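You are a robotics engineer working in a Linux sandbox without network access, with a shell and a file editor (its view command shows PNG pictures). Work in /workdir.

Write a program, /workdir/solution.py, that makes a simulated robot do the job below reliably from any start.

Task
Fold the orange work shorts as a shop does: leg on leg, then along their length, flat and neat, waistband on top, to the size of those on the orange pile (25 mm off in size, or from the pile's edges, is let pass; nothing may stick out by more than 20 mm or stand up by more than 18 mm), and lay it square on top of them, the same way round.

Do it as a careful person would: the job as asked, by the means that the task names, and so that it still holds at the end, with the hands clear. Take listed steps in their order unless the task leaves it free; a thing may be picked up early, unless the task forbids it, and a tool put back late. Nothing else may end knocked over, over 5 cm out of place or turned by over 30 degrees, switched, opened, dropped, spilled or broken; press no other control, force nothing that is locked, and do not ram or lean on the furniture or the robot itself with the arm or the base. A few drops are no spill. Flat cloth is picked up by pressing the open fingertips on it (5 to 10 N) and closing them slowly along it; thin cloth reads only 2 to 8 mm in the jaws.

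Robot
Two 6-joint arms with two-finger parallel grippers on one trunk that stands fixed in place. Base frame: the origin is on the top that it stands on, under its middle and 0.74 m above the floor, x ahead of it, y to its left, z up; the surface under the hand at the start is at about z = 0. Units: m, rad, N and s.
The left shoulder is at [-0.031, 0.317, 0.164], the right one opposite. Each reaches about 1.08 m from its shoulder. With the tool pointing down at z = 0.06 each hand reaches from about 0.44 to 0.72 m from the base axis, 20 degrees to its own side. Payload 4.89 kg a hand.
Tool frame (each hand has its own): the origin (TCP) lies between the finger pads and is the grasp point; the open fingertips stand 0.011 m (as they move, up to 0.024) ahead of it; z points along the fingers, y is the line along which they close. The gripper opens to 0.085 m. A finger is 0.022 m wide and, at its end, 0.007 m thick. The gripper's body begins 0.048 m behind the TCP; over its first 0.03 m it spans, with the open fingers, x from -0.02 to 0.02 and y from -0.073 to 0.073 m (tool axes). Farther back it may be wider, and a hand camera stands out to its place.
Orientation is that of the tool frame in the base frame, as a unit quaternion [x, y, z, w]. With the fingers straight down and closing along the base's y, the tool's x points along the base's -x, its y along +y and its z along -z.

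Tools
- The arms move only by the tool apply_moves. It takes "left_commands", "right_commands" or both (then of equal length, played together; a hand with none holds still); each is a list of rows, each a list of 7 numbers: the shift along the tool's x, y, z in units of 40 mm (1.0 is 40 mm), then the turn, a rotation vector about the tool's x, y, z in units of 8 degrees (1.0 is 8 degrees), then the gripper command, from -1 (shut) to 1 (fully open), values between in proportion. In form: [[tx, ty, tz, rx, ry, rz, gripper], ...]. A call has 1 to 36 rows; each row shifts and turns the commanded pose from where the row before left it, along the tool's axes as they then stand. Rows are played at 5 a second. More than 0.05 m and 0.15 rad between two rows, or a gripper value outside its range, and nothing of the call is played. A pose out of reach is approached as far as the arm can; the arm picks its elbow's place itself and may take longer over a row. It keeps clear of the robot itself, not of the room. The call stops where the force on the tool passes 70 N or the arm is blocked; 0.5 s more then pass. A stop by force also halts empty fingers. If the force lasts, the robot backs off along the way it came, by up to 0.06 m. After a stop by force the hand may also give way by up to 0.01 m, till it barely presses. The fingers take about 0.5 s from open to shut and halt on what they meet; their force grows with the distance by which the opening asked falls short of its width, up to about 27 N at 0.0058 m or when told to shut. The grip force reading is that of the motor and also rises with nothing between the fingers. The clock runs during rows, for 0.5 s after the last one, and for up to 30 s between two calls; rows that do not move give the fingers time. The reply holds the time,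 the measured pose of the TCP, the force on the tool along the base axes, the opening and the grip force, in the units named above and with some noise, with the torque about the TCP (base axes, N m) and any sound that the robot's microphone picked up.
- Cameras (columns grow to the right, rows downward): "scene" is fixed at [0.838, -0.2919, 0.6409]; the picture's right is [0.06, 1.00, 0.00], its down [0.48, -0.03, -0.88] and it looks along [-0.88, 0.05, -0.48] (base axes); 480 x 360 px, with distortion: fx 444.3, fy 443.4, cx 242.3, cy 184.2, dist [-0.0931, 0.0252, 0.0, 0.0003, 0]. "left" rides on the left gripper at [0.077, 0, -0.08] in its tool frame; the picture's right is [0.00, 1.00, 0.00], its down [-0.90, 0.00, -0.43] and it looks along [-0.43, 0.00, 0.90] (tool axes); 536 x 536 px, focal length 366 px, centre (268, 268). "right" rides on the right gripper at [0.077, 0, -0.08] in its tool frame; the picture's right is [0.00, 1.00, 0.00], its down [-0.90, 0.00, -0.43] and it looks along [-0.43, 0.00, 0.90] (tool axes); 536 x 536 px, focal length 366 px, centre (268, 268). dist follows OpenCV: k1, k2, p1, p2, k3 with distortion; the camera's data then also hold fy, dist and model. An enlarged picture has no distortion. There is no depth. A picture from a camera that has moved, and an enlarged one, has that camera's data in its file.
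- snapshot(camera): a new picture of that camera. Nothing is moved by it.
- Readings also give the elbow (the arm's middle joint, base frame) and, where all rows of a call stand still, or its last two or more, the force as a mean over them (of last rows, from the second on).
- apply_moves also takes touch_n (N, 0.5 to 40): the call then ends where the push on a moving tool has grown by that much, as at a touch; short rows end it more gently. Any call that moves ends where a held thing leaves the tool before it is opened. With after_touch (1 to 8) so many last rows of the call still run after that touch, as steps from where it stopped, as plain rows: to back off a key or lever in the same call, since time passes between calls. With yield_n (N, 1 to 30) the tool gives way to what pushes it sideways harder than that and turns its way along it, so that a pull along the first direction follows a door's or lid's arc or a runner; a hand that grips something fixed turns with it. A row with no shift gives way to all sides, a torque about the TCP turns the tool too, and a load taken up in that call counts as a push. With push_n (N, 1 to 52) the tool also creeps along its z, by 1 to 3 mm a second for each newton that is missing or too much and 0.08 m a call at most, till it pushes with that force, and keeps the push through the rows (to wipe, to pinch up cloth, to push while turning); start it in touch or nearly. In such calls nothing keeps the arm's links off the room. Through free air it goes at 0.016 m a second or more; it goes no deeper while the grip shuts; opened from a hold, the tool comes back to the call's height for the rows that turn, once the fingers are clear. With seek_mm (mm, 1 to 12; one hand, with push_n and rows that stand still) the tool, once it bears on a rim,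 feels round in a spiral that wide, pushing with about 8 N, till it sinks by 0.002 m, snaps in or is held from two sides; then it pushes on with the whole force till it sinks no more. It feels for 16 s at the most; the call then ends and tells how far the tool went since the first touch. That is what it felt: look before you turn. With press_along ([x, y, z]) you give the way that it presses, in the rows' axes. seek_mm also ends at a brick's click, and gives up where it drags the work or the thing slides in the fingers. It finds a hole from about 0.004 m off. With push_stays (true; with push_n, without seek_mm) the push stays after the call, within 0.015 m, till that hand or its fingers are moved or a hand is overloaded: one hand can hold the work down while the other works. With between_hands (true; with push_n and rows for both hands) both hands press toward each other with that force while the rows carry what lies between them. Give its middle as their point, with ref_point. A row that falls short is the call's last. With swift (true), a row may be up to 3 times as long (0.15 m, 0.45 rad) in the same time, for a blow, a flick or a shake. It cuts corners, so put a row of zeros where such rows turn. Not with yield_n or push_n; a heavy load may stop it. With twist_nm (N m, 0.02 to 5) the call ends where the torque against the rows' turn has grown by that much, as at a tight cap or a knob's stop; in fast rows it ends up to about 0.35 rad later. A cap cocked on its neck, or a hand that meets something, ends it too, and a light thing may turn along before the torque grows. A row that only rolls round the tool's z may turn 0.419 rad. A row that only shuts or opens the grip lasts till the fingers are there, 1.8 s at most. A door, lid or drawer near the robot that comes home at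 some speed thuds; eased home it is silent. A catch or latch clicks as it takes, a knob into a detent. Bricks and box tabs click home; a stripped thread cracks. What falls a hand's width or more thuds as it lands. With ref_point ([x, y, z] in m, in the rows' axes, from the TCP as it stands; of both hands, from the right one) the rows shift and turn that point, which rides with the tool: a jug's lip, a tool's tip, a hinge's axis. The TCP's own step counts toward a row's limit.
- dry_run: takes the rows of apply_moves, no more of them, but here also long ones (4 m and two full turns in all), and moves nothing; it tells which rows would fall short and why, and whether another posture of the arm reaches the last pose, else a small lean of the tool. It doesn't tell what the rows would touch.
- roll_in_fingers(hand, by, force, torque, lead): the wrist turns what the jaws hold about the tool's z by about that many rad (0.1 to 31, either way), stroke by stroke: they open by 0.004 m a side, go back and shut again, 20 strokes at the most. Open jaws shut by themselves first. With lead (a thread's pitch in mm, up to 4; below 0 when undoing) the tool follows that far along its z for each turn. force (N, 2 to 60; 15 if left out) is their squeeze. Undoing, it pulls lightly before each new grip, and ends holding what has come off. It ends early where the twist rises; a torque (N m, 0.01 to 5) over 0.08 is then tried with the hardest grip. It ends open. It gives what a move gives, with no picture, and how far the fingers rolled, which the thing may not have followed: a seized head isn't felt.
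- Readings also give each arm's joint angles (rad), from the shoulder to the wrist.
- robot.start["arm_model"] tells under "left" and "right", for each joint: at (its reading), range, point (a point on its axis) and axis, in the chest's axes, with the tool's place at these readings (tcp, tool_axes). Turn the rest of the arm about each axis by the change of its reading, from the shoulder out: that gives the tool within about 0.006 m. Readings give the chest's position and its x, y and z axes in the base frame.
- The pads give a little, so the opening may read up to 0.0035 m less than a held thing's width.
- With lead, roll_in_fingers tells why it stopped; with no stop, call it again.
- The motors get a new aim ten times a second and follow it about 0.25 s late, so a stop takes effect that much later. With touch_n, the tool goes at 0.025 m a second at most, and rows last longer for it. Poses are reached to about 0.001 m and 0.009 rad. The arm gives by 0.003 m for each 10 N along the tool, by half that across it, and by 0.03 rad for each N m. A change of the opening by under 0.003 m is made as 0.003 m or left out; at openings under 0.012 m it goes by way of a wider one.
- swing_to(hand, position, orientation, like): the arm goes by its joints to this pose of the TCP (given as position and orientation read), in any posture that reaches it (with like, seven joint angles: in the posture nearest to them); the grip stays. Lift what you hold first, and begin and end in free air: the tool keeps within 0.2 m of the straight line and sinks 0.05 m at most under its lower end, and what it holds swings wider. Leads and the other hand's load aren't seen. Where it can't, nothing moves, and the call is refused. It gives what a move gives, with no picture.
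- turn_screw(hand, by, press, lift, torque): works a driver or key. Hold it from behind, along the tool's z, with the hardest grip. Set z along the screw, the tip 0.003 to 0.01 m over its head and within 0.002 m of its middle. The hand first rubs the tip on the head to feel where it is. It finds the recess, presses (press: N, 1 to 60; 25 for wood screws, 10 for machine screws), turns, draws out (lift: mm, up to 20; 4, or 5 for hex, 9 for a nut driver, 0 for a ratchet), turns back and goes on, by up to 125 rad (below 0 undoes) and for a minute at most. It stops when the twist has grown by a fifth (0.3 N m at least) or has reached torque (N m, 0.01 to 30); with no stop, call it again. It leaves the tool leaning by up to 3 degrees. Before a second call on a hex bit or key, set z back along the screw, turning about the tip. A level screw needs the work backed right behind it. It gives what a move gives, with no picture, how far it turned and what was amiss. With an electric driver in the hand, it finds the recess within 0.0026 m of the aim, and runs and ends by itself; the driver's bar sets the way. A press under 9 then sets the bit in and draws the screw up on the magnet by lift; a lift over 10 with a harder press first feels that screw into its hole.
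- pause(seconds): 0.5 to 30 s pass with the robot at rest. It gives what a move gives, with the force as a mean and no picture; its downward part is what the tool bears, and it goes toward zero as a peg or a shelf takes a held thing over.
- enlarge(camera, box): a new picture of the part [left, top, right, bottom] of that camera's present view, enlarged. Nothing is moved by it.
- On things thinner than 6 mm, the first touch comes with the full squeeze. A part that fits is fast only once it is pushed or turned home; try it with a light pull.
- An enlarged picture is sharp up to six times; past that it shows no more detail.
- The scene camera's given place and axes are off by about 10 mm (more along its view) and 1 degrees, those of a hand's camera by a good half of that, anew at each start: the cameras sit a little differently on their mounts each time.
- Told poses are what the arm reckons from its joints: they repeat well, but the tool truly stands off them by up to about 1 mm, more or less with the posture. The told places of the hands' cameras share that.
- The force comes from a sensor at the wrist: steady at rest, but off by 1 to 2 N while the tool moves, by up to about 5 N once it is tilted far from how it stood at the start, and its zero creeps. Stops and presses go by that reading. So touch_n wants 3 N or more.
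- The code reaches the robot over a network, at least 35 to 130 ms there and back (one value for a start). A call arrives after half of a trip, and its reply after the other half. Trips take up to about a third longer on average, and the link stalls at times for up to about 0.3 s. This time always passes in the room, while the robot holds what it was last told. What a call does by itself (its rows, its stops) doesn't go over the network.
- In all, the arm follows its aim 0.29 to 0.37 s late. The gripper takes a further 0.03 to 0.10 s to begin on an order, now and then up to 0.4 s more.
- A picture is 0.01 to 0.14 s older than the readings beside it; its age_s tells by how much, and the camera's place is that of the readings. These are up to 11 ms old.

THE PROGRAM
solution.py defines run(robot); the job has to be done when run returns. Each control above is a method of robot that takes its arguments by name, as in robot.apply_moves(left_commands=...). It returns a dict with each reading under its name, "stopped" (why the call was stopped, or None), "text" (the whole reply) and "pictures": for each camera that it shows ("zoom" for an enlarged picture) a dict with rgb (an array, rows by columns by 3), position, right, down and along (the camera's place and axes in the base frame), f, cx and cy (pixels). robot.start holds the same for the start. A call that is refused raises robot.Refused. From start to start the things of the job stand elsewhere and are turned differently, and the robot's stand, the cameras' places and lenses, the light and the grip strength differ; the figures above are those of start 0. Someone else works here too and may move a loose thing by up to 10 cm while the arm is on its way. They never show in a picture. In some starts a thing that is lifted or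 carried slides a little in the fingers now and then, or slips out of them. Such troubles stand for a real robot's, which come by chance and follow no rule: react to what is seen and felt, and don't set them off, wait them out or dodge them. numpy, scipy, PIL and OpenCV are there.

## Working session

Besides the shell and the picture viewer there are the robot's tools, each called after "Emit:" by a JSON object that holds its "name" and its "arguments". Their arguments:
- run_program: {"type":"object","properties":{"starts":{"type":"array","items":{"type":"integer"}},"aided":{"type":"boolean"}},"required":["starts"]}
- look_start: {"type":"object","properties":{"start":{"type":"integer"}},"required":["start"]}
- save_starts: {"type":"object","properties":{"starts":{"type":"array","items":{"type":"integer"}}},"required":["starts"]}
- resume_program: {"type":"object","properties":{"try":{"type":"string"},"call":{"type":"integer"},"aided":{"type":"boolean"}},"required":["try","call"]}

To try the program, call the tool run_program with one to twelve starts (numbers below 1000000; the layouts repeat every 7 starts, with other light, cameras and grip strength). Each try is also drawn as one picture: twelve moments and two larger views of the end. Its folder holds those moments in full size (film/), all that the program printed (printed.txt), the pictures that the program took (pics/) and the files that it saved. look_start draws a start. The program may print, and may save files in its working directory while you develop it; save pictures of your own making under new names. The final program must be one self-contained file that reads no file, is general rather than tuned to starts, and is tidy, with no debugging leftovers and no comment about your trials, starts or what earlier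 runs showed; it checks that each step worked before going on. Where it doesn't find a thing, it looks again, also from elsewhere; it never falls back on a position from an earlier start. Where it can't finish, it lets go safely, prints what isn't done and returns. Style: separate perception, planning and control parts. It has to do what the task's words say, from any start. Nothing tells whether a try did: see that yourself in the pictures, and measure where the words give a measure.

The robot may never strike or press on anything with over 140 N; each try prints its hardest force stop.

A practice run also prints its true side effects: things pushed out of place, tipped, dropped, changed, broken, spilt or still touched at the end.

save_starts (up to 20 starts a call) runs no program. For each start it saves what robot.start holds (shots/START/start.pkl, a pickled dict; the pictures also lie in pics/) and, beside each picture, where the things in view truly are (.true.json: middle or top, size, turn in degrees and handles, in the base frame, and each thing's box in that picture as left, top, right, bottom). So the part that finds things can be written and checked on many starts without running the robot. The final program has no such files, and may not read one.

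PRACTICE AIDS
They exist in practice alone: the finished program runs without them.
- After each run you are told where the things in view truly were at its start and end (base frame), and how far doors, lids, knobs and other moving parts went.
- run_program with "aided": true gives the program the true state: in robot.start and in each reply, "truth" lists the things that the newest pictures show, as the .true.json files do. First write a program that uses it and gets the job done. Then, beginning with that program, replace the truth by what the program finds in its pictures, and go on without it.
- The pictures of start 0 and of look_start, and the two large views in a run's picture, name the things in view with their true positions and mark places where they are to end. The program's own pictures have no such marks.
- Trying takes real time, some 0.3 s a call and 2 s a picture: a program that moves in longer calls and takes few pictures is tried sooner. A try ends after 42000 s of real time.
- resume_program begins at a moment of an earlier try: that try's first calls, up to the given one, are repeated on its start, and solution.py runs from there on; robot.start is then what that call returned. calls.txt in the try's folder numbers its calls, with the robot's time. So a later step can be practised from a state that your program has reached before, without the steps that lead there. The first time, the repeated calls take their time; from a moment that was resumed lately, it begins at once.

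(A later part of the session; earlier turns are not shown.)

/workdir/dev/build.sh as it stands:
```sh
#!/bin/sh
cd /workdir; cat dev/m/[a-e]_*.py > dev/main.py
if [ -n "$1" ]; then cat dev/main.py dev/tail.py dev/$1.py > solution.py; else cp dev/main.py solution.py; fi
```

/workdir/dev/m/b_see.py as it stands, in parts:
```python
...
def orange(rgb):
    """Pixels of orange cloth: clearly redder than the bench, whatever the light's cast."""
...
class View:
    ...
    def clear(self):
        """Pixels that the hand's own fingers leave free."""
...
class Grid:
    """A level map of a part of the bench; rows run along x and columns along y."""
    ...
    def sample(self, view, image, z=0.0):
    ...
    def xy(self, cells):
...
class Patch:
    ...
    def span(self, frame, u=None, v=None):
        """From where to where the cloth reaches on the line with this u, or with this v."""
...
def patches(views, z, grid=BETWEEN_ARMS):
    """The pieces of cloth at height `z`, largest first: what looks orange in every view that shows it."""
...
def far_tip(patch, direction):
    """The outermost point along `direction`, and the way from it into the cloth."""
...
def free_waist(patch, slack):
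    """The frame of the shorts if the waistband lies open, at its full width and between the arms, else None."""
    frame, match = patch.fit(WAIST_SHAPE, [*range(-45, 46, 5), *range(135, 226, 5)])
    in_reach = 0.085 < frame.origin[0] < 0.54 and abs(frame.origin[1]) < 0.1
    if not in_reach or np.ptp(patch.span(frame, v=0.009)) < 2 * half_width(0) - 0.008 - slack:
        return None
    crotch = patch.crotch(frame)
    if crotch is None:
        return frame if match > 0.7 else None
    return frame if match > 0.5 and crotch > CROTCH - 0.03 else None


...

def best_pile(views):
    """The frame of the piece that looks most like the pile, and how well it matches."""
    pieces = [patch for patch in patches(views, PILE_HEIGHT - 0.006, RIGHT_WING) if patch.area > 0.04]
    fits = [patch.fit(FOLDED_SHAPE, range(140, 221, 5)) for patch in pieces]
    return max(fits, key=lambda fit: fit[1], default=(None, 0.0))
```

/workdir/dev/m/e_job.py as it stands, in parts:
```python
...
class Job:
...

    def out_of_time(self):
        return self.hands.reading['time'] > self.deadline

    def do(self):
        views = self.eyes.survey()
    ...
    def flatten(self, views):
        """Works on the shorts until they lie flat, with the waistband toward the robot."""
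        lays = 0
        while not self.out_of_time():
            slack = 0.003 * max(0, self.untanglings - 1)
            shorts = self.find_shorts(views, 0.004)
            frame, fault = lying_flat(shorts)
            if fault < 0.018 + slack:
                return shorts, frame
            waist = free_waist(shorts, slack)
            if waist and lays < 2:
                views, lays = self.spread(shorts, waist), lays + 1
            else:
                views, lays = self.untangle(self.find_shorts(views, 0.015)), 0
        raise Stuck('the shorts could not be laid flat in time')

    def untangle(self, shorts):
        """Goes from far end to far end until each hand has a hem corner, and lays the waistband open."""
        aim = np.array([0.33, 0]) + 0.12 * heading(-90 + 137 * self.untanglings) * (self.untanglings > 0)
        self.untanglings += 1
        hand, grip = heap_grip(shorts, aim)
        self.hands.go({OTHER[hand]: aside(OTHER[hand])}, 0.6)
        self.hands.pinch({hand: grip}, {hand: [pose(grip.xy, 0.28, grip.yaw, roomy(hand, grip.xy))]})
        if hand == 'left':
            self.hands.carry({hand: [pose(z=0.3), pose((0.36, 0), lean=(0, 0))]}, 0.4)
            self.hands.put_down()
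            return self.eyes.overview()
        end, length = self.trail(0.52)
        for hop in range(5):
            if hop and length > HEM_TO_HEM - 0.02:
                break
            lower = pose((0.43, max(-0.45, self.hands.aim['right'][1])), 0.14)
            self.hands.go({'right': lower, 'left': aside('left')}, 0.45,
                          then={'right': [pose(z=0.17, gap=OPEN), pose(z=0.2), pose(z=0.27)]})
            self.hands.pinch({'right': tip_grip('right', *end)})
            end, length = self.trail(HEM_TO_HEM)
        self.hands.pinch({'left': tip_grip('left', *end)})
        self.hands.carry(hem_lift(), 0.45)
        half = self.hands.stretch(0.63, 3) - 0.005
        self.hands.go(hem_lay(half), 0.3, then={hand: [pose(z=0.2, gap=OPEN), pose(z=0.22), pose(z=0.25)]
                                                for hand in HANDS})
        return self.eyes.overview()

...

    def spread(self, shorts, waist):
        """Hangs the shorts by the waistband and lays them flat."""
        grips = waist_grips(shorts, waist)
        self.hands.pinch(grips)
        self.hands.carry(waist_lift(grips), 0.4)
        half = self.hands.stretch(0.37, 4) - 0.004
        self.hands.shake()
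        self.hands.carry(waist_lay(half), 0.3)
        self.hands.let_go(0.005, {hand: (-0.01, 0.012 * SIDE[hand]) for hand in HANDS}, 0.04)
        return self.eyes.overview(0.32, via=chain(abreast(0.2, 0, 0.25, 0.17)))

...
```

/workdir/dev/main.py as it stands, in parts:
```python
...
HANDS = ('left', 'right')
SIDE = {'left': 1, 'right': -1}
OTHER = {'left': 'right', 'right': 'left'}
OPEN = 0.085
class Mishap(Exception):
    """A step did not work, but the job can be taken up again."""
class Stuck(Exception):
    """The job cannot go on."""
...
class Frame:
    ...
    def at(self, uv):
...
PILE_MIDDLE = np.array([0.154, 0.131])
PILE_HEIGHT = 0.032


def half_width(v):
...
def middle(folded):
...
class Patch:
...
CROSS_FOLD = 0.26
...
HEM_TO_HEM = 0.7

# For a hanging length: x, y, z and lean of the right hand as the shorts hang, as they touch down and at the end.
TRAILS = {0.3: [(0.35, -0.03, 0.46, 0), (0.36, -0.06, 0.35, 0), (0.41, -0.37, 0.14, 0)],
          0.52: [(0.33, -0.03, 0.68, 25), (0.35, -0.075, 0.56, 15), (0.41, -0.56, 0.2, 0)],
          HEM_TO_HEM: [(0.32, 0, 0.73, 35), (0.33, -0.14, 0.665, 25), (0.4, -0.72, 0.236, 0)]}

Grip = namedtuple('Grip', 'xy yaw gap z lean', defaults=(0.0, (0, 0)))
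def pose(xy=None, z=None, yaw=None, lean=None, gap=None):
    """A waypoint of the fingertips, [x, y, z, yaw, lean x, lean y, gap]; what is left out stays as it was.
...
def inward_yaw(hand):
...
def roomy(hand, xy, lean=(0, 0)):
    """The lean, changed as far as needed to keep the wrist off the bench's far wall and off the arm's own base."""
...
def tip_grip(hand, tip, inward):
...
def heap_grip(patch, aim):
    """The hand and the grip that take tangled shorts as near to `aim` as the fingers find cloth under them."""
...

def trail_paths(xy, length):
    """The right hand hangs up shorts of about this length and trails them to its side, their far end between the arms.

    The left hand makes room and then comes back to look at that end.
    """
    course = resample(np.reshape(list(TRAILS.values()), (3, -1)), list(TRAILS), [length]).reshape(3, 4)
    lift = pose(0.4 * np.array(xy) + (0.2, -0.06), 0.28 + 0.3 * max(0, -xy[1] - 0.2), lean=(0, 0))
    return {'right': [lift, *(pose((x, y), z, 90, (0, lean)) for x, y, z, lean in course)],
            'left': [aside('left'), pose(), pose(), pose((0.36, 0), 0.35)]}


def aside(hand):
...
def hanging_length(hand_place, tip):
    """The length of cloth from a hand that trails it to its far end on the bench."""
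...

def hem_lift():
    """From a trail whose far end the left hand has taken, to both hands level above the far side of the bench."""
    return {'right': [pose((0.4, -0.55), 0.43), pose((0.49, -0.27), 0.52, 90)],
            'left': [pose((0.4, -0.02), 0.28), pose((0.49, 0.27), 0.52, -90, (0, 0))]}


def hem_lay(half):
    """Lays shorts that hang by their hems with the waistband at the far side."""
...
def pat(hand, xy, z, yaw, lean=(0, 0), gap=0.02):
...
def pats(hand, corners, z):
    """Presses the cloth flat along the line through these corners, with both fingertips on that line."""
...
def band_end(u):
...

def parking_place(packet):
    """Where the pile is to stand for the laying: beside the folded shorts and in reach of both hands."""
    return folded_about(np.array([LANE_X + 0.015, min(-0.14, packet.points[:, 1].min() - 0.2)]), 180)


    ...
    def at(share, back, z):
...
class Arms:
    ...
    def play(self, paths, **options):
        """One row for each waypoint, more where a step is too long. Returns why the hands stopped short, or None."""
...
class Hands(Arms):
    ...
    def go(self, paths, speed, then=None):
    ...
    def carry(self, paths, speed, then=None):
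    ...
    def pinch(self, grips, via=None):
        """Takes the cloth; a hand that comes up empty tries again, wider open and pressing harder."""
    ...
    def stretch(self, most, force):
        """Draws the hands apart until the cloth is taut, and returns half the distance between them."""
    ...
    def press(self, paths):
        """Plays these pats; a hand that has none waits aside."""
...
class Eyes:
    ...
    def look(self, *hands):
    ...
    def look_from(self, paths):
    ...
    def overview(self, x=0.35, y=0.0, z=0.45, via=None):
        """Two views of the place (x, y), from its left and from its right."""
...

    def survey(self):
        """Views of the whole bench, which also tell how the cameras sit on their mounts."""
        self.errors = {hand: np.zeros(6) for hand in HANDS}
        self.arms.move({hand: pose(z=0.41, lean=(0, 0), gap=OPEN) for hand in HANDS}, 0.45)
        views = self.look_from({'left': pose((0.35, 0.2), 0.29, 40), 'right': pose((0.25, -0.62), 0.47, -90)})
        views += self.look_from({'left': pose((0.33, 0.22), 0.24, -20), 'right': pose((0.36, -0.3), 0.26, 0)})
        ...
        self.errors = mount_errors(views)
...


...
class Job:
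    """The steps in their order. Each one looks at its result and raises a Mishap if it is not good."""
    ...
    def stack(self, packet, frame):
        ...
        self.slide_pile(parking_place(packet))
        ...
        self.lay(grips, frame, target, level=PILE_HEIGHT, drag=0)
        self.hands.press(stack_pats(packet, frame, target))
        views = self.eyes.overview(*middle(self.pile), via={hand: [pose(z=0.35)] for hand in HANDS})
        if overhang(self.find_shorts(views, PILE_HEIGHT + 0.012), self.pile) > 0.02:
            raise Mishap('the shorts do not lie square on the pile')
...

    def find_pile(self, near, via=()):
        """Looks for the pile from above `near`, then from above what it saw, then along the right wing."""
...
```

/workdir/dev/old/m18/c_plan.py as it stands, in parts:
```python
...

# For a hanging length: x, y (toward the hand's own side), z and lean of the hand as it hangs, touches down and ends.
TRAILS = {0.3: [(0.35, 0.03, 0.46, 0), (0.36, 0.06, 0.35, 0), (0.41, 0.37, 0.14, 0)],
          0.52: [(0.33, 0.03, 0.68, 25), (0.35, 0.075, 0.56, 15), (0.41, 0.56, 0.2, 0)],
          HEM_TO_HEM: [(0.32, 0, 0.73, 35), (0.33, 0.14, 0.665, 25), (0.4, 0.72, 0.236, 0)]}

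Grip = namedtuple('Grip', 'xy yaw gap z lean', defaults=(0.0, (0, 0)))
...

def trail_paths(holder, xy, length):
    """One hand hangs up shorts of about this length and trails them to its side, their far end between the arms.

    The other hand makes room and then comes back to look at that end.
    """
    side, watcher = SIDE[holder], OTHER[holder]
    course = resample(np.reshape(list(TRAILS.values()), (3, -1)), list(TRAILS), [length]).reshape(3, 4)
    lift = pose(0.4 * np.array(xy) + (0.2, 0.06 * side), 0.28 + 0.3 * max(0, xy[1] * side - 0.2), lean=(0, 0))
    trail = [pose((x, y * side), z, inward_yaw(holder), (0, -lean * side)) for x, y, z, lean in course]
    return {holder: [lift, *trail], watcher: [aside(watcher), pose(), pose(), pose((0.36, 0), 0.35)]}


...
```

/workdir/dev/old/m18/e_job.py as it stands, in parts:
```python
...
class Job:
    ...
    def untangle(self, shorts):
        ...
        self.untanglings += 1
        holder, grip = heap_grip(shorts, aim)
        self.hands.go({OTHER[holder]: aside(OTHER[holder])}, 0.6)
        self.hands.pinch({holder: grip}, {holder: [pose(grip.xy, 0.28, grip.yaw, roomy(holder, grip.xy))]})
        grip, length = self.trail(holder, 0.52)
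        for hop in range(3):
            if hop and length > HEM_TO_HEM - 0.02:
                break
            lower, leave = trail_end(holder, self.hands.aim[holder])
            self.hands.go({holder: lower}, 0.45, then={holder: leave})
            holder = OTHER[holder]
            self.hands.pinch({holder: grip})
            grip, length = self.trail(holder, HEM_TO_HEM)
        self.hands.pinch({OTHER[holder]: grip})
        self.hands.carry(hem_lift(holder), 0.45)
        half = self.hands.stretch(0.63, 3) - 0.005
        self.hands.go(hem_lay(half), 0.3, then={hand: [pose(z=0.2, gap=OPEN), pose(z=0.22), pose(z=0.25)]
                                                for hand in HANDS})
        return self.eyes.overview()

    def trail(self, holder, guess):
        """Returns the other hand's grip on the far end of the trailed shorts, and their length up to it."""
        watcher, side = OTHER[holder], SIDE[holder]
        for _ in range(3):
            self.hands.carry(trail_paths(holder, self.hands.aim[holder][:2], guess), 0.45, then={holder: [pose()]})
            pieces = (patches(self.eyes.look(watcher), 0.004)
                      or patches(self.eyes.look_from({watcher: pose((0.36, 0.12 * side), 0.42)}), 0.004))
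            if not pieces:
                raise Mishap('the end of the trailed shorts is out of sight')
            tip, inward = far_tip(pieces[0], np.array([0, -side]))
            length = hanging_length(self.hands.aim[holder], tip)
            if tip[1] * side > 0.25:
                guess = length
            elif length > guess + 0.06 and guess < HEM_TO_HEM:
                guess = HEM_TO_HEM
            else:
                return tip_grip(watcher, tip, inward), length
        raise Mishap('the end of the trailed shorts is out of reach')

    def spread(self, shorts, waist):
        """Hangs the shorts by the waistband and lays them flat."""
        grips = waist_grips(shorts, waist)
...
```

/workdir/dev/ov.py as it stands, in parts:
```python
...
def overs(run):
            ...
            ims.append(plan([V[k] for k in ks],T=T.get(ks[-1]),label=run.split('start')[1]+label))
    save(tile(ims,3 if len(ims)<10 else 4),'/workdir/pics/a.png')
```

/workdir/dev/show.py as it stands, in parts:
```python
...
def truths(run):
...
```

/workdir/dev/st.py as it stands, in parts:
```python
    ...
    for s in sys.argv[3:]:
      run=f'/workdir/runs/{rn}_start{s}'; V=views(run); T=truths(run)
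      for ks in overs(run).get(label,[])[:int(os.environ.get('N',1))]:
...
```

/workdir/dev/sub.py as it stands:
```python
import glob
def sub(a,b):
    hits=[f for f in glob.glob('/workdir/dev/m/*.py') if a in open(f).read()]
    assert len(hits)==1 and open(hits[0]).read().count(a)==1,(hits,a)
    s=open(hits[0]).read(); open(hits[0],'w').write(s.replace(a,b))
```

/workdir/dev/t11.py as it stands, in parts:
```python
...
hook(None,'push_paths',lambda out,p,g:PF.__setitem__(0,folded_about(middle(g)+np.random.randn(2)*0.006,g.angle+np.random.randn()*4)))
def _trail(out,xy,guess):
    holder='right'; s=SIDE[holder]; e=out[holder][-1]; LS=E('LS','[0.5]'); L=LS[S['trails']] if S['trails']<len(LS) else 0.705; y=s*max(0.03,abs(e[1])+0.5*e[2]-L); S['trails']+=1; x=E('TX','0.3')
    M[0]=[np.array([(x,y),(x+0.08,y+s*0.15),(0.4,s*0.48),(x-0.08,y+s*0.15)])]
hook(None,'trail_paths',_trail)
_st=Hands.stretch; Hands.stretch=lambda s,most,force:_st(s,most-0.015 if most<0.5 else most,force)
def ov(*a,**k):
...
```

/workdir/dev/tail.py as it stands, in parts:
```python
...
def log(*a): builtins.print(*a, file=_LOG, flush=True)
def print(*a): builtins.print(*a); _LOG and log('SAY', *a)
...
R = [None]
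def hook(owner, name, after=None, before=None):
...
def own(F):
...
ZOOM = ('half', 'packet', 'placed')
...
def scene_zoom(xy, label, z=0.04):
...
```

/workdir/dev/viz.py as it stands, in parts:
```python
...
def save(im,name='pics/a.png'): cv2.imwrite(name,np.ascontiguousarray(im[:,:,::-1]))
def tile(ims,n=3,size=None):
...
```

```bash
cd /workdir && cp -r dev/m dev/old/m19 && python3 - <<'E'
exec(open('/workdir/dev/sub.py').read())
sub('''# For a hanging length: x, y, z and lean of the right hand as the shorts hang, as they touch down and at the end.
TRAILS = {0.3: [(0.35, -0.03, 0.46, 0), (0.36, -0.06, 0.35, 0), (0.41, -0.37, 0.14, 0)],
          0.52: [(0.33, -0.03, 0.68, 25), (0.35, -0.075, 0.56, 15), (0.41, -0.56, 0.2, 0)],
          HEM_TO_HEM: [(0.32, 0, 0.73, 35), (0.33, -0.14, 0.665, 25), (0.4, -0.72, 0.236, 0)]}
''','''# For a hanging length: x, y (toward the hand's own side), z and lean of the hand as it hangs, touches down and ends.
TRAILS = {0.3: [(0.35, 0.03, 0.46, 0), (0.36, 0.06, 0.35, 0), (0.41, 0.37, 0.14, 0)],
          0.52: [(0.33, 0.03, 0.68, 25), (0.35, 0.075, 0.56, 15), (0.41, 0.56, 0.2, 0)],
          HEM_TO_HEM: [(0.32, 0, 0.73, 35), (0.33, 0.14, 0.665, 25), (0.4, 0.72, 0.236, 0)]}
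''')
sub('''def trail_paths(xy, length):
    """The right hand hangs up shorts of about this length and trails them to its side, their far end between the arms.

    The left hand makes room and then comes back to look at that end.
    """
''','''def trail_paths(holder, xy, length):
    """One hand hangs up shorts of about this length and trails them to its side, their far end between the arms.

    The other hand makes room and then comes back to look at that end.
    """
    side, watcher = SIDE[holder], OTHER[holder]
''')
sub('''    lift = pose(0.4 * np.array(xy) + (0.2, -0.06), 0.28 + 0.3 * max(0, -xy[1] - 0.2), lean=(0, 0))
    return {'right': [lift, *(pose((x, y), z, 90, (0, lean)) for x, y, z, lean in course)],
            'left': [aside('left'), pose(), pose(), pose((0.36, 0), 0.35)]}
''','''    lift = pose(0.4 * np.array(xy) + (0.2, 0.06 * side), 0.28 + 0.3 * max(0, xy[1] * side - 0.2), lean=(0, 0))
    trail = [pose((x, y * side), z, inward_yaw(holder), (0, -lean * side)) for x, y, z, lean in course]
    return {holder: [lift, *trail], watcher: [aside(watcher), pose(), pose(), pose((0.36, 0), 0.35)]}
''')
sub('''def hem_lift():
    """From a trail whose far end the left hand has taken, to both hands level above the far side of the bench."""
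    return {'right': [pose((0.4, -0.55), 0.43), pose((0.49, -0.27), 0.52, 90)],
            'left': [pose((0.4, -0.02), 0.28), pose((0.49, 0.27), 0.52, -90, (0, 0))]}
''','''def draw_in(holder, held, taken):
    """Both hands bring a trail that they hold by its ends, at `held` and `taken`, in over the bench."""
    y = 0.4 * SIDE[holder]
    return {holder: pose((0.42, y), 0.17),
            OTHER[holder]: pose((0.38, np.clip(taken[1] + 0.8 * (y - held[1]), -0.2, 0.2)), 0.14, lean=(0, 0))}


def dropping(z):
    return [pose(z=z + 0.025, gap=OPEN), pose(z=z + 0.045), pose(z=z + 0.075)]


def hem_lift(holder):
    """From a trail whose far end the other hand has taken, to both hands level above the far side of the bench."""
    side = SIDE[holder]
    return {holder: [pose((0.4, 0.55 * side), 0.43), pose((0.49, 0.27 * side), 0.52, inward_yaw(holder))],
            OTHER[holder]: [pose((0.4, 0.02 * side), 0.28), pose((0.49, -0.27 * side), 0.52, 90 * side, (0, 0))]}
''')
s=open('/workdir/dev/m/e_job.py').read()
a=s.index("        hand, grip = heap_grip(shorts, aim)"); b=s.index("    def spread(self")
s=s[:a]+'''        holder, grip = heap_grip(shorts, aim)
        self.hands.go({OTHER[holder]: aside(OTHER[holder])}, 0.6)
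        self.hands.pinch({holder: grip}, {holder: [pose(grip.xy, 0.28, grip.yaw, roomy(holder, grip.xy))]})
        grip, length = self.trail(holder, 0.52)
        for hop in range(4):
            if hop and length > HEM_TO_HEM - 0.02:
                break
            holder = self.hand_over(holder, grip)
            grip, length = self.trail(holder, HEM_TO_HEM)
        self.hands.pinch({OTHER[holder]: grip})
        self.hands.carry(hem_lift(holder), 0.45)
        half = self.hands.stretch(0.63, 3) - 0.005
        self.hands.go(hem_lay(half), 0.3, then={hand: dropping(0.175) for hand in HANDS})
        return self.eyes.overview()

    def trail(self, holder, length):
        """Returns the other hand's grip on the far end of the trailed shorts, and their length up to it."""
        watcher, side = OTHER[holder], SIDE[holder]
        for _ in range(3):
            self.hands.carry(trail_paths(holder, self.hands.aim[holder][:2], length), 0.45, then={holder: [pose()]})
            pieces = patches(self.eyes.look(watcher), 0.004)
            if not pieces:
                length -= 0.25
                continue
            tip, inward = far_tip(pieces[0], np.array([0, -side]))
            length = hanging_length(self.hands.aim[holder], tip)
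            if tip[1] * side < 0.25:
                return tip_grip(watcher, tip, inward), length
        raise Mishap('the end of the trailed shorts is out of reach')

    def hand_over(self, holder, grip):
        """Passes the shorts to the other hand. A long trail is first drawn in by both, lest it slide off the bench."""
        taker, held = OTHER[holder], self.hands.aim[holder]
        if abs(held[1]) > 0.46:
            self.hands.pinch({taker: grip})
            self.hands.carry(draw_in(holder, held, grip.xy), 0.45)
            self.hands.play({holder: dropping(0.17)})
        else:
            self.hands.play({holder: [*dropping(held[2]), pose((0.43, 0.46 * SIDE[holder]), 0.34)]})
            self.hands.pinch({taker: grip})
        return taker

'''+s[b:]
s=s.replace('''        while not self.out_of_time():
            slack''','''        while True:
            slack''').replace('''                return shorts, frame
            waist = free_waist''','''                return shorts, frame
            if self.hands.reading['time'] > self.deadline:
                raise Stuck('the shorts could not be laid flat in time')
            waist = free_waist''').replace('''        raise Stuck('the shorts could not be laid flat in time')

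    def untangle''','''
    def untangle''').replace('''    def out_of_time(self):
        return self.hands.reading['time'] > self.deadline

''','')
open('/workdir/dev/m/e_job.py','w').write(s)
sub('''    if not in_reach or np.ptp(patch.span(frame, v=0.009)) < 2 * half_width(0) - 0.008 - slack:
        return None
''','''    lacks = [2 * half_width(0) - np.ptp(patch.span(frame, v=v)) for v in (0.009, 0.025)]
    if not in_reach or lacks[0] > 0.014 + slack or min(lacks) < -0.04:
        return None
''')
E
sed -n 36,60p dev/m/e_job.py; cat dev/bw.py; python3 dev/bw.py HH 017 | head -50;  python3 dev/bw.py HH 018 | head -50
```

```text
        if not pieces:
            raise Stuck('the shorts are nowhere on the bench')
        return pieces[0]

    def flatten(self, views):
        """Works on the shorts until they lie flat, with the waistband toward the robot."""
        lays = 0
        while True:
            slack = 0.003 * max(0, self.untanglings - 1)
            shorts = self.find_shorts(views, 0.004)
            frame, fault = lying_flat(shorts)
            if fault < 0.018 + slack:
                return shorts, frame
            if self.hands.reading['time'] > self.deadline:
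                raise Stuck('the shorts could not be laid flat in time')
            waist = free_waist(shorts, slack)
            if waist and lays < 2:
                views, lays = self.spread(shorts, waist), lays + 1
            else:
                views, lays = self.untangle(self.find_shorts(views, 0.015)), 0

    def untangle(self, shorts):
        """Goes from far end to far end until each hand has a hem corner, and lays the waistband open."""
        aim = np.array([0.33, 0]) + 0.12 * heading(-90 + 137 * self.untanglings) * (self.untanglings > 0)
        self.untanglings += 1
exec(open('/workdir/dev/ov.py').read().split("if __name__")[0])
M={}; exec(open('/workdir/dev/main.py').read(),M)
label=sys.argv[1]
for rn in sys.argv[2:]:
  for run in sorted(glob.glob(f'/workdir/runs/{rn}_*'),key=lambda r:int(r.split('start')[1])):
    for ks in overs(run).get(label,[]):
        V=views(run);T=truths(run); vs=[]
        for k in ks:
            v=V[k]; w=M['View'].__new__(M['View']); w.__dict__.update(v.__dict__); vs.append(w)
        p=M['patches'](vs,0.004)
        if not p: continue
        p=p[0]; F=M["free_waist"](p,0.1); t=np.array(T[ks[-1]]); wc=np.linalg.norm(t[2:4,:2]-t[4,:2],axis=1)
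        if not F: print(run[-11:],'none',(wc*1000).round()); continue
        sp=[p.span(F,v=v) for v in (0.008,0.025,0.06,0.1,0.15)]; W=F.own(t[2:5,:2])
        print(run[-11:],'width',[int(1000*(s[1]-s[0])) for s in sp],'edge',[int(1000*p.span(F,u=u)[0]) for u in (-0.165,-0.14,0,0.14,0.165)],'WC',(wc*1000).round(),'W',(W*1000).round().ravel(),'z',(t[2:5,2]*1000).round())
017_start84 width [368, 366, 387, 434, 477] edge [0, 1, 0, 0, 2] WC [185. 181.] W [-183.    4.  183.    7.    2.   -3.] z [5. 9. 2.]
017_start85 width [374, 372, 386, 434, 484] edge [1, 0, -6, 2, 4] WC [183. 189.] W [-187.    5.  184.   10.   -4.   -5.] z [ 6. 16.  2.]
017_start86 width [362, 362, 388, 438, 484] edge [0, 1, 0, 4, 7] WC [182. 181.] W [-184.    6.  180.    8.   -1.    1.] z [ 3. 17.  2.]
017_start87 width [364, 366, 394, 442, 486] edge [0, 2, 0, 5, 5] WC [189. 174.] W [-185.    4.  178.    8.    4.   -2.] z [ 9. 21.  2.]
017_start87 width [308, 326, 382, 440, 482] edge [7, 1, 0, 4, 45] WC [133. 165.] W [ 125.   46. -164.    7.    1.   -2.] z [1. 7. 4.]
017_start88 width [368, 368, 398, 444, 486] edge [0, 0, 1, 3, 3] WC [191. 177.] W [-188.    3.  180.    7.    3.    1.] z [ 7. 19.  2.]
017_start89 width [362, 363, 376, 430, 477] edge [1, 1, -4, 1, 0] WC [185. 169.] W [-183.    7.  170.    4.    1.   -6.] z [2. 1. 2.]
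017_start90 width [368, 366, 382, 428, 482] edge [1, 0, -2, 2, 4] WC [183. 185.] W [-181.    2.  186.   10.    2.   -5.] z [ 7. 17.  2.]
017_start91 width [362, 364, 394, 438, 482] edge [0, 1, 0, 1, 2] WC [184. 179.] W [-181.    5.  182.    9.    3.   -2.] z [11. 12.  2.]
017_start91 none [154. 125.]
017_start92 width [362, 362, 386, 434, 484] edge [-1, 1, 0, 0, 0] WC [178. 177.] W [-179.    3.  176.    2.   -1.   -2.] z [8. 6. 2.]
017_start93 width [368, 370, 380, 430, 480] edge [5, 1, -7, 1, 2] WC [183. 186.] W [-185.    6.  183.   10.   -2.   -9.] z [4. 8. 2.]
017_start94 none [125. 101.]
017_start94 none [119. 121.]
017_start94 width [364, 365, 382, 424, 469] edge [2, 3, -3, 1, 3] WC [183. 184.] W [-182.   -0.  184.   12.    1.   -2.] z [ 3. 12.  8.]
017_start95 none [161. 179.]
017_start95 width [352, 356, 394, 440, 486] edge [0, 0, 0, 0, 1] WC [191. 167.] W [-185.    3.  173.    1.    6.   -1.] z [ 4. 20.  2.]
018_start96 width [340, 348, 376, 434, 484] edge [-1, 1, -2, 0, 24] WC [190. 133.] W [-187.    7.  133.   28.    3.   -1.] z [8. 1. 2.]
018_start96 width [341, 361, 398, 447, 489] edge [14, 6, 0, 2, 4] WC [186. 155.] W [ 181.    1. -155.   40.   -5.    1.] z [11. 12.  2.]
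018_start97 width [368, 368, 392, 440, 484] edge [0, 0, 0, 1, 0] WC [187. 178.] W [-187.    4.  178.    7.   -0.   -2.] z [ 7. 10.  1.]
018_start97 none [135. 172.]
018_start97 none [186.  81.]
018_start98 width [366, 368, 390, 440, 488] edge [1, 1, -1, 1, 2] WC [179. 183.] W [-180.    5.  182.    8.   -1.   -3.] z [ 7. 10.  1.]
018_start99 none [143. 115.]
18_start100 width [363, 368, 369, 417, 471] edge [2, 0, -3, 1, 7] WC [182. 185.] W [-186.    6.  180.   12.   -4.   -6.] z [5. 8. 1.]
18_start101 width [288, 302, 384, 438, 484] edge [51, 38, -1, 1, 2] WC [164. 181.] W [-137.   91.  179.    6.   -1.   -2.] z [ 2. 11.  2.]
18_start102 width [368, 370, 392, 442, 488] edge [0, 0, 0, 1, 4] WC [189. 180.] W [-186.    2.  183.    6.    3.   -2.] z [ 9. 13.  2.]
18_start103 width [368, 370, 392, 438, 484] edge [0, 1, 0, 4, 4] WC [188. 181.] W [-187.    4.  182.    8.    1.   -2.] z [ 7. 15.  1.]
18_start103 width [365, 367, 395, 437, 483] edge [5, 9, -1, 0, 1] WC [184. 176.] W [ 185.    3. -175.    3.    1.   -2.] z [22.  9.  2.]
18_start104 none [166. 123.]
18_start104 width [346, 347, 381, 428, 480] edge [-7, -4, 2, -1, -2] WC [189. 138.] W [ 180.   -2. -146.   -4.   -8.    4.] z [15.  2.  2.]
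18_start105 width [364, 366, 386, 434, 482] edge [1, 1, 0, 5, 5] WC [185. 179.] W [-183.    5.  181.   10.    2.   -1.] z [ 5. 11.  2.]
18_start105 width [352, 358, 396, 440, 484] edge [0, 5, -2, 1, 3] WC [180. 168.] W [ 179.    4. -169.    2.   -1.   -1.] z [19. 18.  4.]
18_start106 width [372, 372, 392, 438, 482] edge [-1, 1, 0, 0, 1] WC [189. 181.] W [-186.    3.  184.    8.    3.   -2.] z [9. 9. 2.]
18_start107 width [362, 360, 381, 430, 479] edge [1, 1, -3, 0, 0] WC [182. 178.] W [-182.    6.  178.    6.   -0.   -5.] z [2. 7. 1.]
18_start107 none [ 95. 161.]
18_start107 width [254, 294, 388, 448, 494] edge [17, -3, 1, 30, 47] WC [146. 146.] W [ 144.   87. -134.   23.   -2.   88.] z [1. 6. 2.]
```

```bash
cd /workdir && python3 - <<'E'
exec(open('/workdir/dev/sub.py').read())
sub('''def best_pile(views):''','''def mottling(view):
    """The fine pattern in a picture, evened out in contrast; 0 where the fingers hide it."""
    grey = np.log(view.rgb[..., :2].sum(2, dtype=np.float32) + 10)
    fine = cv2.GaussianBlur(grey, (0, 0), 0.7) - cv2.GaussianBlur(grey, (0, 0), 4)
    return view.clear() * fine / np.sqrt(cv2.GaussianBlur(fine ** 2, (0, 0), 3) + 1e-6)


def relief(views, grid, levels):
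    """The height of the cloth in each cell: the level at which the views agree best about its mottling, else 0."""
    images = [np.dstack([mottling(view), view.clear() & ~orange(view.rgb)]).astype(np.float32) for view in views]
    scores = []
    for z in levels:
        patterns, bare = np.moveaxis([grid.sample(view, image, z) for view, image in zip(views, images)], -1, 0)
        power, others = (patterns ** 2).sum(0), np.maximum((patterns != 0).sum(0, dtype=np.float32) - 1, 1)
        shared, whole = (cv2.GaussianBlur(part, (0, 0), 0.004 / grid.step)
                         for part in (patterns.sum(0) ** 2 - power, others * power))
        scores.append(shared / (whole + 0.01) * (bare.max(0) < 0.5))
    heights = np.where(np.max(scores, 0) > 0.35, levels[np.argmax(scores, 0)], 0)
    return ndimage.median_filter(heights, 5)


def bumps(views, xy):
    """The highest spots (x, y, z) of the shorts on the pile at `xy`, a fingertip's width apart and highest first."""
    grid = Grid(xy[0] - 0.18, xy[0] + 0.18, xy[1] - 0.2, xy[1] + 0.2, 0.0015)
    heights = relief(views, grid, PILE_HEIGHT + np.arange(-0.005, 0.06, 0.0015))
    spots = []
    for _ in range(8):
        top = np.unravel_index(heights.argmax(), heights.shape)
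        spots.append((grid.x[top], grid.y[top], heights[top]))
        heights[np.hypot(grid.x - grid.x[top], grid.y - grid.y[top]) < 0.03] = 0
    return np.array(spots)


def best_pile(views):''')
sub('''    def survey(self):''','''    def scan(self, xy):
        """Four close views of the place `xy`, from which heights can be told."""
        views = []
        for offset in 0.06 * np.array([(-1, -1), (-1, 1), (1, 1), (1, -1)]):
            views += self.look_from({'right': pose(xy + offset + (0, 0.056), 0.29, 90, -160 * offset - (0, 12), OPEN)})
        return views

    def survey(self):''')
sub('''def parking_place(packet):''','''def bump_pats(spots):
    return {'right': [row for xy in spots[:, :2] for row in pat('right', xy, PILE_HEIGHT + 0.004, 45)]}


def parking_place(packet):''')
sub('''        self.hands.press(stack_pats(packet, frame, target))
''','''        self.hands.press(stack_pats(packet, frame, target))
        self.press_bumps()
''')
sub('''    def find_pile(self, near''','''    def press_bumps(self):
        """Measures how high the shorts stand on the pile, and presses the highest spots until they are flat."""
        for rounds_left in (2, 1, 0):
            spots = bumps(self.eyes.scan(middle(self.pile)), middle(self.pile))
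            rise = spots[:, 2] - PILE_HEIGHT - FOLDED_THICKNESS
            if rise[0] < (0.012 if rounds_left else 0.017):
                return
            if rounds_left:
                self.hands.press(bump_pats(spots[rise > 0.009]))
        raise Mishap('the shorts do not lie flat on the pile')

    def find_pile(self, near''')
sub('''PILE_HEIGHT = 0.032
''','''FOLDED_THICKNESS = 0.016
PILE_HEIGHT = 0.032
''')
E
cat >> dev/tail.py <<'E'
hook(None, 'bumps', lambda out, v, xy: log('BUMPS', xy, 'top', (R[0].truth or {}).get('top_z'), 'spots', np.c_[J['job'].pile.own(out[:, :2]), out[:, 2]].ravel() if 'job' in J else out.ravel()))
J = {}
hook(Job, 'do', before=lambda job: J.update(job=job))
hook(Eyes, 'scan', before=lambda *a: log('SCAN'))
E
cat > dev/v20.py <<'E'
def variant(k):
    global PATIENCE, ZOOM, stack_pats
    PATIENCE = 170; ZOOM = ()
    _sp = stack_pats
    def stack_pats(packet, frame, target):
        job = J['job']; job.hands.go({h: pose(z=0.25) for h in HANDS}, 0.5); job.hands.go({'left': aside('left')}, 0.6)
        spots = bumps(job.eyes.scan(middle(job.pile)), middle(job.pile))
        if k % 3 == 2: return bump_pats(spots)
        if k % 3 == 0: return _sp(packet, frame, target)
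        end = packet.span(frame, v=0.025)[1] - 0.01
        hip = packet.span(frame, v=CROSS_FOLD - 0.03)[1] - 0.028
        fold = [(u, packet.span(frame, u=min(max(u, 0.03), hip - 0.02))[1] - 0.028) for u in (hip + 0.02, 0.004)]
        lines = band_end(end), [(end + 0.01, 0.05), (0.23, 0.16), (hip, 0.22)], fold, [(0.018, fold[1][1]), (0.018, 0)]
        return {'right': [row for line in lines for row in pats('right', target.at(line), PILE_HEIGHT + 0.004)]}
    def press_bumps(job):
        for i in range(3):
            spots = bumps(job.eyes.scan(middle(job.pile)), middle(job.pile))
            if i == 2: break
            spots = spots[:max(2, np.sum(spots[:, 2] > 0.057))]
            job.hands.press(bump_pats(spots) if i == 0 else {'right': [row for xy in spots[:, :2] for row in pat('right', xy, PILE_HEIGHT - 0.002, 0, gap=0.001)]})
        scene_zoom(job.pile.at((0.15, 0.1)), 'placed')
    Job.press_bumps = press_bumps
    def after_across(out, job, *a):
        if k % 2: job.hands.go({'left': pose((0.36, 0.5), 0.5)}, 0.6); log('PSCAN'); job.eyes.scan(middle(out[1]) - (0, 0.04))
    if 0: hook(Job, 'fold_across', after_across)
E
sed -i "s/def _trail(out,xy,guess):/def _trail(out,holder,xy,guess):/; s/    holder='right'; s=SIDE/    s=SIDE/" dev/t11.py
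sed -i "s/^_st=Hands.stretch/relief=lambda v,g,l:0.05+0.012*np.random.rand(*g.x.shape)*(np.abs(PF[0].own(np.stack([g.x,g.y],-1))-FOLDED_SIZE\/2)<FOLDED_SIZE\/2).all(-1)\n_st=Hands.stretch/" dev/t11.py
sh dev/build.sh v20; for a in "ST=0" "ST=1 LS=[0.3,0.3,0.65]" "ST=2 LS=[0.45,0.6,0.66,0.6] TX=0.45"; do echo "-- $a"; env $a python3 dev/t11.py 2>&1 | grep -E '!!!!|^(SAY|CRASH|Taking|Not|The)|Error|line' | cut -c1-200; done
```

```text
-- ST=0
  !!!! {'r.bracket': (0.014, 9)} ['do', 'fold_legs', 'press']
  !!!! {'pair': (0.033, 1)} ['fold_across', 'lay', 'carry']
The shorts lie folded on the pile.
-- ST=1 LS=[0.3,0.3,0.65]
  !!!! {'r.bracket': (0.014, 9)} ['do', 'fold_legs', 'press']
  !!!! {'pair': (0.033, 1)} ['fold_across', 'lay', 'carry']
The shorts lie folded on the pile.
-- ST=2 LS=[0.45,0.6,0.66,0.6] TX=0.45
  !!!! {'r.bracket': (0.014, 9)} ['do', 'fold_legs', 'press']
  !!!! {'pair': (0.033, 1)} ['fold_across', 'lay', 'carry']
The shorts lie folded on the pile.
```

```bash
cd /workdir && cat > dev/st2.py <<'E'
exec(open('/workdir/dev/ov.py').read().split("if __name__")[0])
import time
rn,label=sys.argv[1],sys.argv[2]; ims=[]
for s in sys.argv[3:]:
    run=f'/workdir/runs/{rn}_start{s}'; V=views(run); T=truths(run)
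    for ks in overs(run).get(label,[]):
        vs=[V[k] for k in ks]; xy=patches(vs,0.04)[0].points.mean(0); t=time.time()
        grid=Grid(xy[0]-0.18,xy[0]+0.18,xy[1]-0.2,xy[1]+0.2,0.0015); H=relief(vs,grid,PILE_HEIGHT+np.arange(-0.005,0.06,0.0015)); print(time.time()-t, bumps(vs,xy).T)
        im=cv2.applyColorMap(np.clip((H-0.032)/0.045*255,0,255).astype(np.uint8),cv2.COLORMAP_TURBO)[...,::-1].copy(); ims.append(cv2.resize(im,None,fx=1.5,fy=1.5))
save(tile(ims,4),'/workdir/pics/a.png')
E
python3 dev/st2.py 019 placed 108 116
```

```text
0.8862149715423584 [[ 0.221  0.225  0.227  0.26   0.293  0.335  0.347  0.353]
 [-0.218 -0.184 -0.13  -0.085 -0.202 -0.227 -0.304 -0.203]
 [ 0.091  0.091  0.091  0.091  0.091  0.091  0.091  0.091]]
0.9682173728942871 [[ 0.221  0.266  0.269  0.297  0.336  0.348  0.362  0.384]
 [-0.251 -0.104 -0.139 -0.239 -0.109 -0.307 -0.235 -0.292]
 [ 0.091  0.091  0.091  0.091  0.091  0.091  0.091  0.091]]
0.8056032657623291 [[ 0.228  0.231  0.234  0.256  0.271  0.277  0.313  0.324]
 [-0.259 -0.165 -0.094 -0.271 -0.106 -0.145 -0.274 -0.112]
 [ 0.091  0.091  0.091  0.091  0.091  0.091  0.091  0.091]]
0.6047806739807129 [[ 0.227  0.229  0.229  0.233  0.251  0.259  0.272  0.274]
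 [-0.226 -0.196 -0.161 -0.106 -0.269 -0.194 -0.109 -0.145]
 [ 0.091  0.091  0.091  0.091  0.091  0.091  0.091  0.091]]
```

View /workdir/pics/a.png

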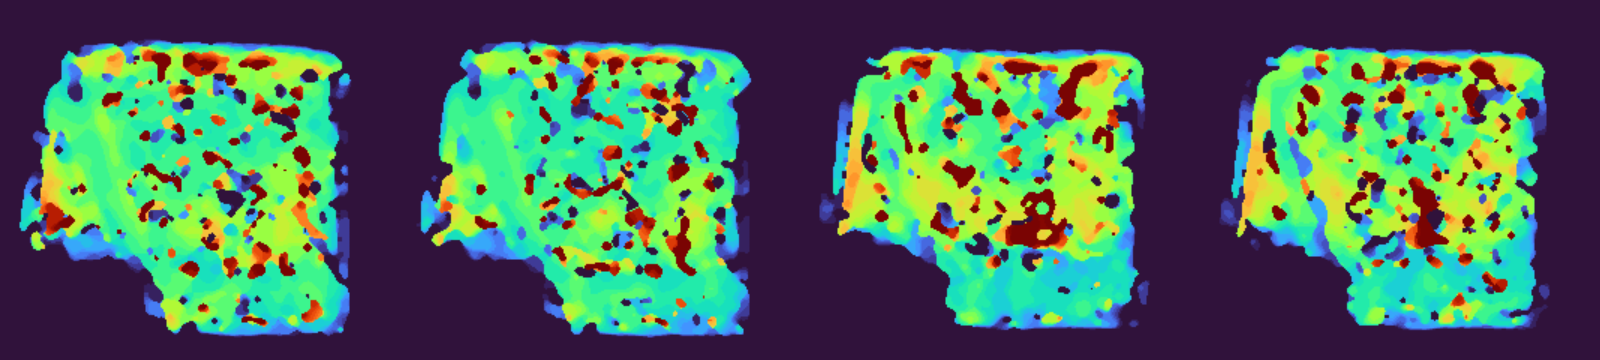

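```bash
cd /workdir && python3 - <<'E'
exec(open('/workdir/dev/sub.py').read())
sub('''def relief(views, grid, levels):''','''def with_neighbours(scores):
    """Adds to each cell's score for each level the best way to it from all four sides; steps in height cost."""
    total = np.zeros_like(scores)
    for turn in range(4):
        way = np.zeros_like(np.rot90(scores, turn)[0])
        for line, summed in zip(np.rot90(scores, turn), np.rot90(total, turn)):
            way -= way.max(1, keepdims=True)
            way = line + np.maximum(np.maximum(way, ndimage.maximum_filter1d(way, 3) - 0.15), -4)
            summed += way
    return total


def relief(views, grid, levels):''')
sub('''        shared, whole = (cv2.GaussianBlur(part, (0, 0), 0.004 / grid.step)''','''        shared, whole = (cv2.GaussianBlur(part, (0, 0), 0.003 / grid.step)''')
sub('''    heights = np.where(np.max(scores, 0) > 0.35, levels[np.argmax(scores, 0)], 0)
    return ndimage.median_filter(heights, 5)
''','''    scores = np.dstack(scores)
    best = with_neighbours(scores).argmax(2)
    sure = np.take_along_axis(scores, best[..., None], 2)[..., 0] > 0.25
    return ndimage.median_filter(levels[best] * sure, 5)
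''')
E
sh dev/build.sh v20; python3 dev/st2.py 019 placed 108 116
```

```text
1.2567169666290283 [[ 0.221  0.225  0.224  0.35   0.273  0.429  0.384  0.38 ]
 [-0.218 -0.176 -0.127 -0.08  -0.091 -0.125 -0.328 -0.083]
 [ 0.09   0.084  0.08   0.078  0.077  0.077  0.075  0.066]]
1.1201982498168945 [[ 0.254  0.224  0.222  0.353  0.366  0.282  0.333  0.213]
 [-0.125 -0.172 -0.125 -0.199 -0.337 -0.112 -0.337 -0.238]
 [ 0.083  0.081  0.077  0.074  0.069  0.061  0.061  0.06 ]]
1.1184868812561035 [[ 0.232  0.397  0.27   0.265  0.232  0.403  0.273  0.232]
 [-0.163 -0.16  -0.112 -0.186 -0.12  -0.13  -0.072 -0.264]
 [ 0.091  0.091  0.09   0.086  0.084  0.077  0.074  0.072]]
1.2449839115142822 [[ 0.401  0.232  0.232  0.364  0.254  0.262  0.226  0.245]
 [-0.157 -0.145 -0.106 -0.152 -0.277 -0.112 -0.182 -0.079]
 [ 0.091  0.088  0.088  0.088  0.083  0.077  0.063  0.063]]
```

View /workdir/pics/a.png

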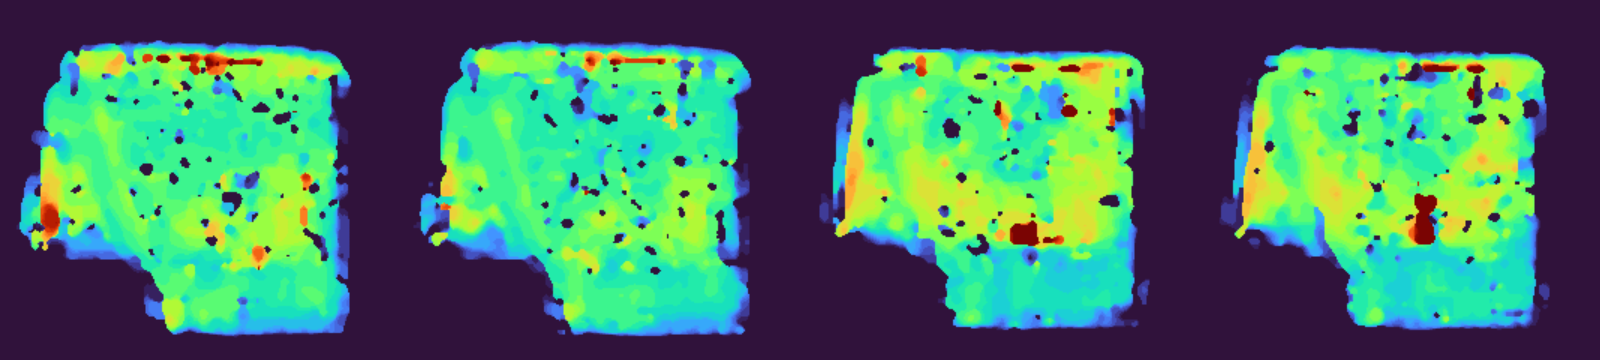

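```bash
cd /workdir && cat >> dev/v20.py <<'E'
    global relief
    _relief = relief
    def relief(*a):
        H = _relief(*a); top = (R[0].truth or {}).get('top_z') or 1
        log('RELIEF max', round(H.max(), 4), 'median', round(np.median(H[H > 0]), 4), 'top', top); H[H > top + 0.005] = 0; return H
E
sh dev/build.sh v20; ST=1 python3 dev/t11.py 2>&1 | grep -E '!!!!|^(SAY|CRASH|Taking|Not|The)|Error|line' | cut -c1-200
```

```text
  !!!! {'r.bracket': (0.014, 9)} ['do', 'fold_legs', 'press']
  !!!! {'pair': (0.033, 1)} ['fold_across', 'lay', 'carry']
  !!!! {'r.wall': (0.014, 2)} ['do', 'stack', 'press']
The shorts lie folded on the pile.
```

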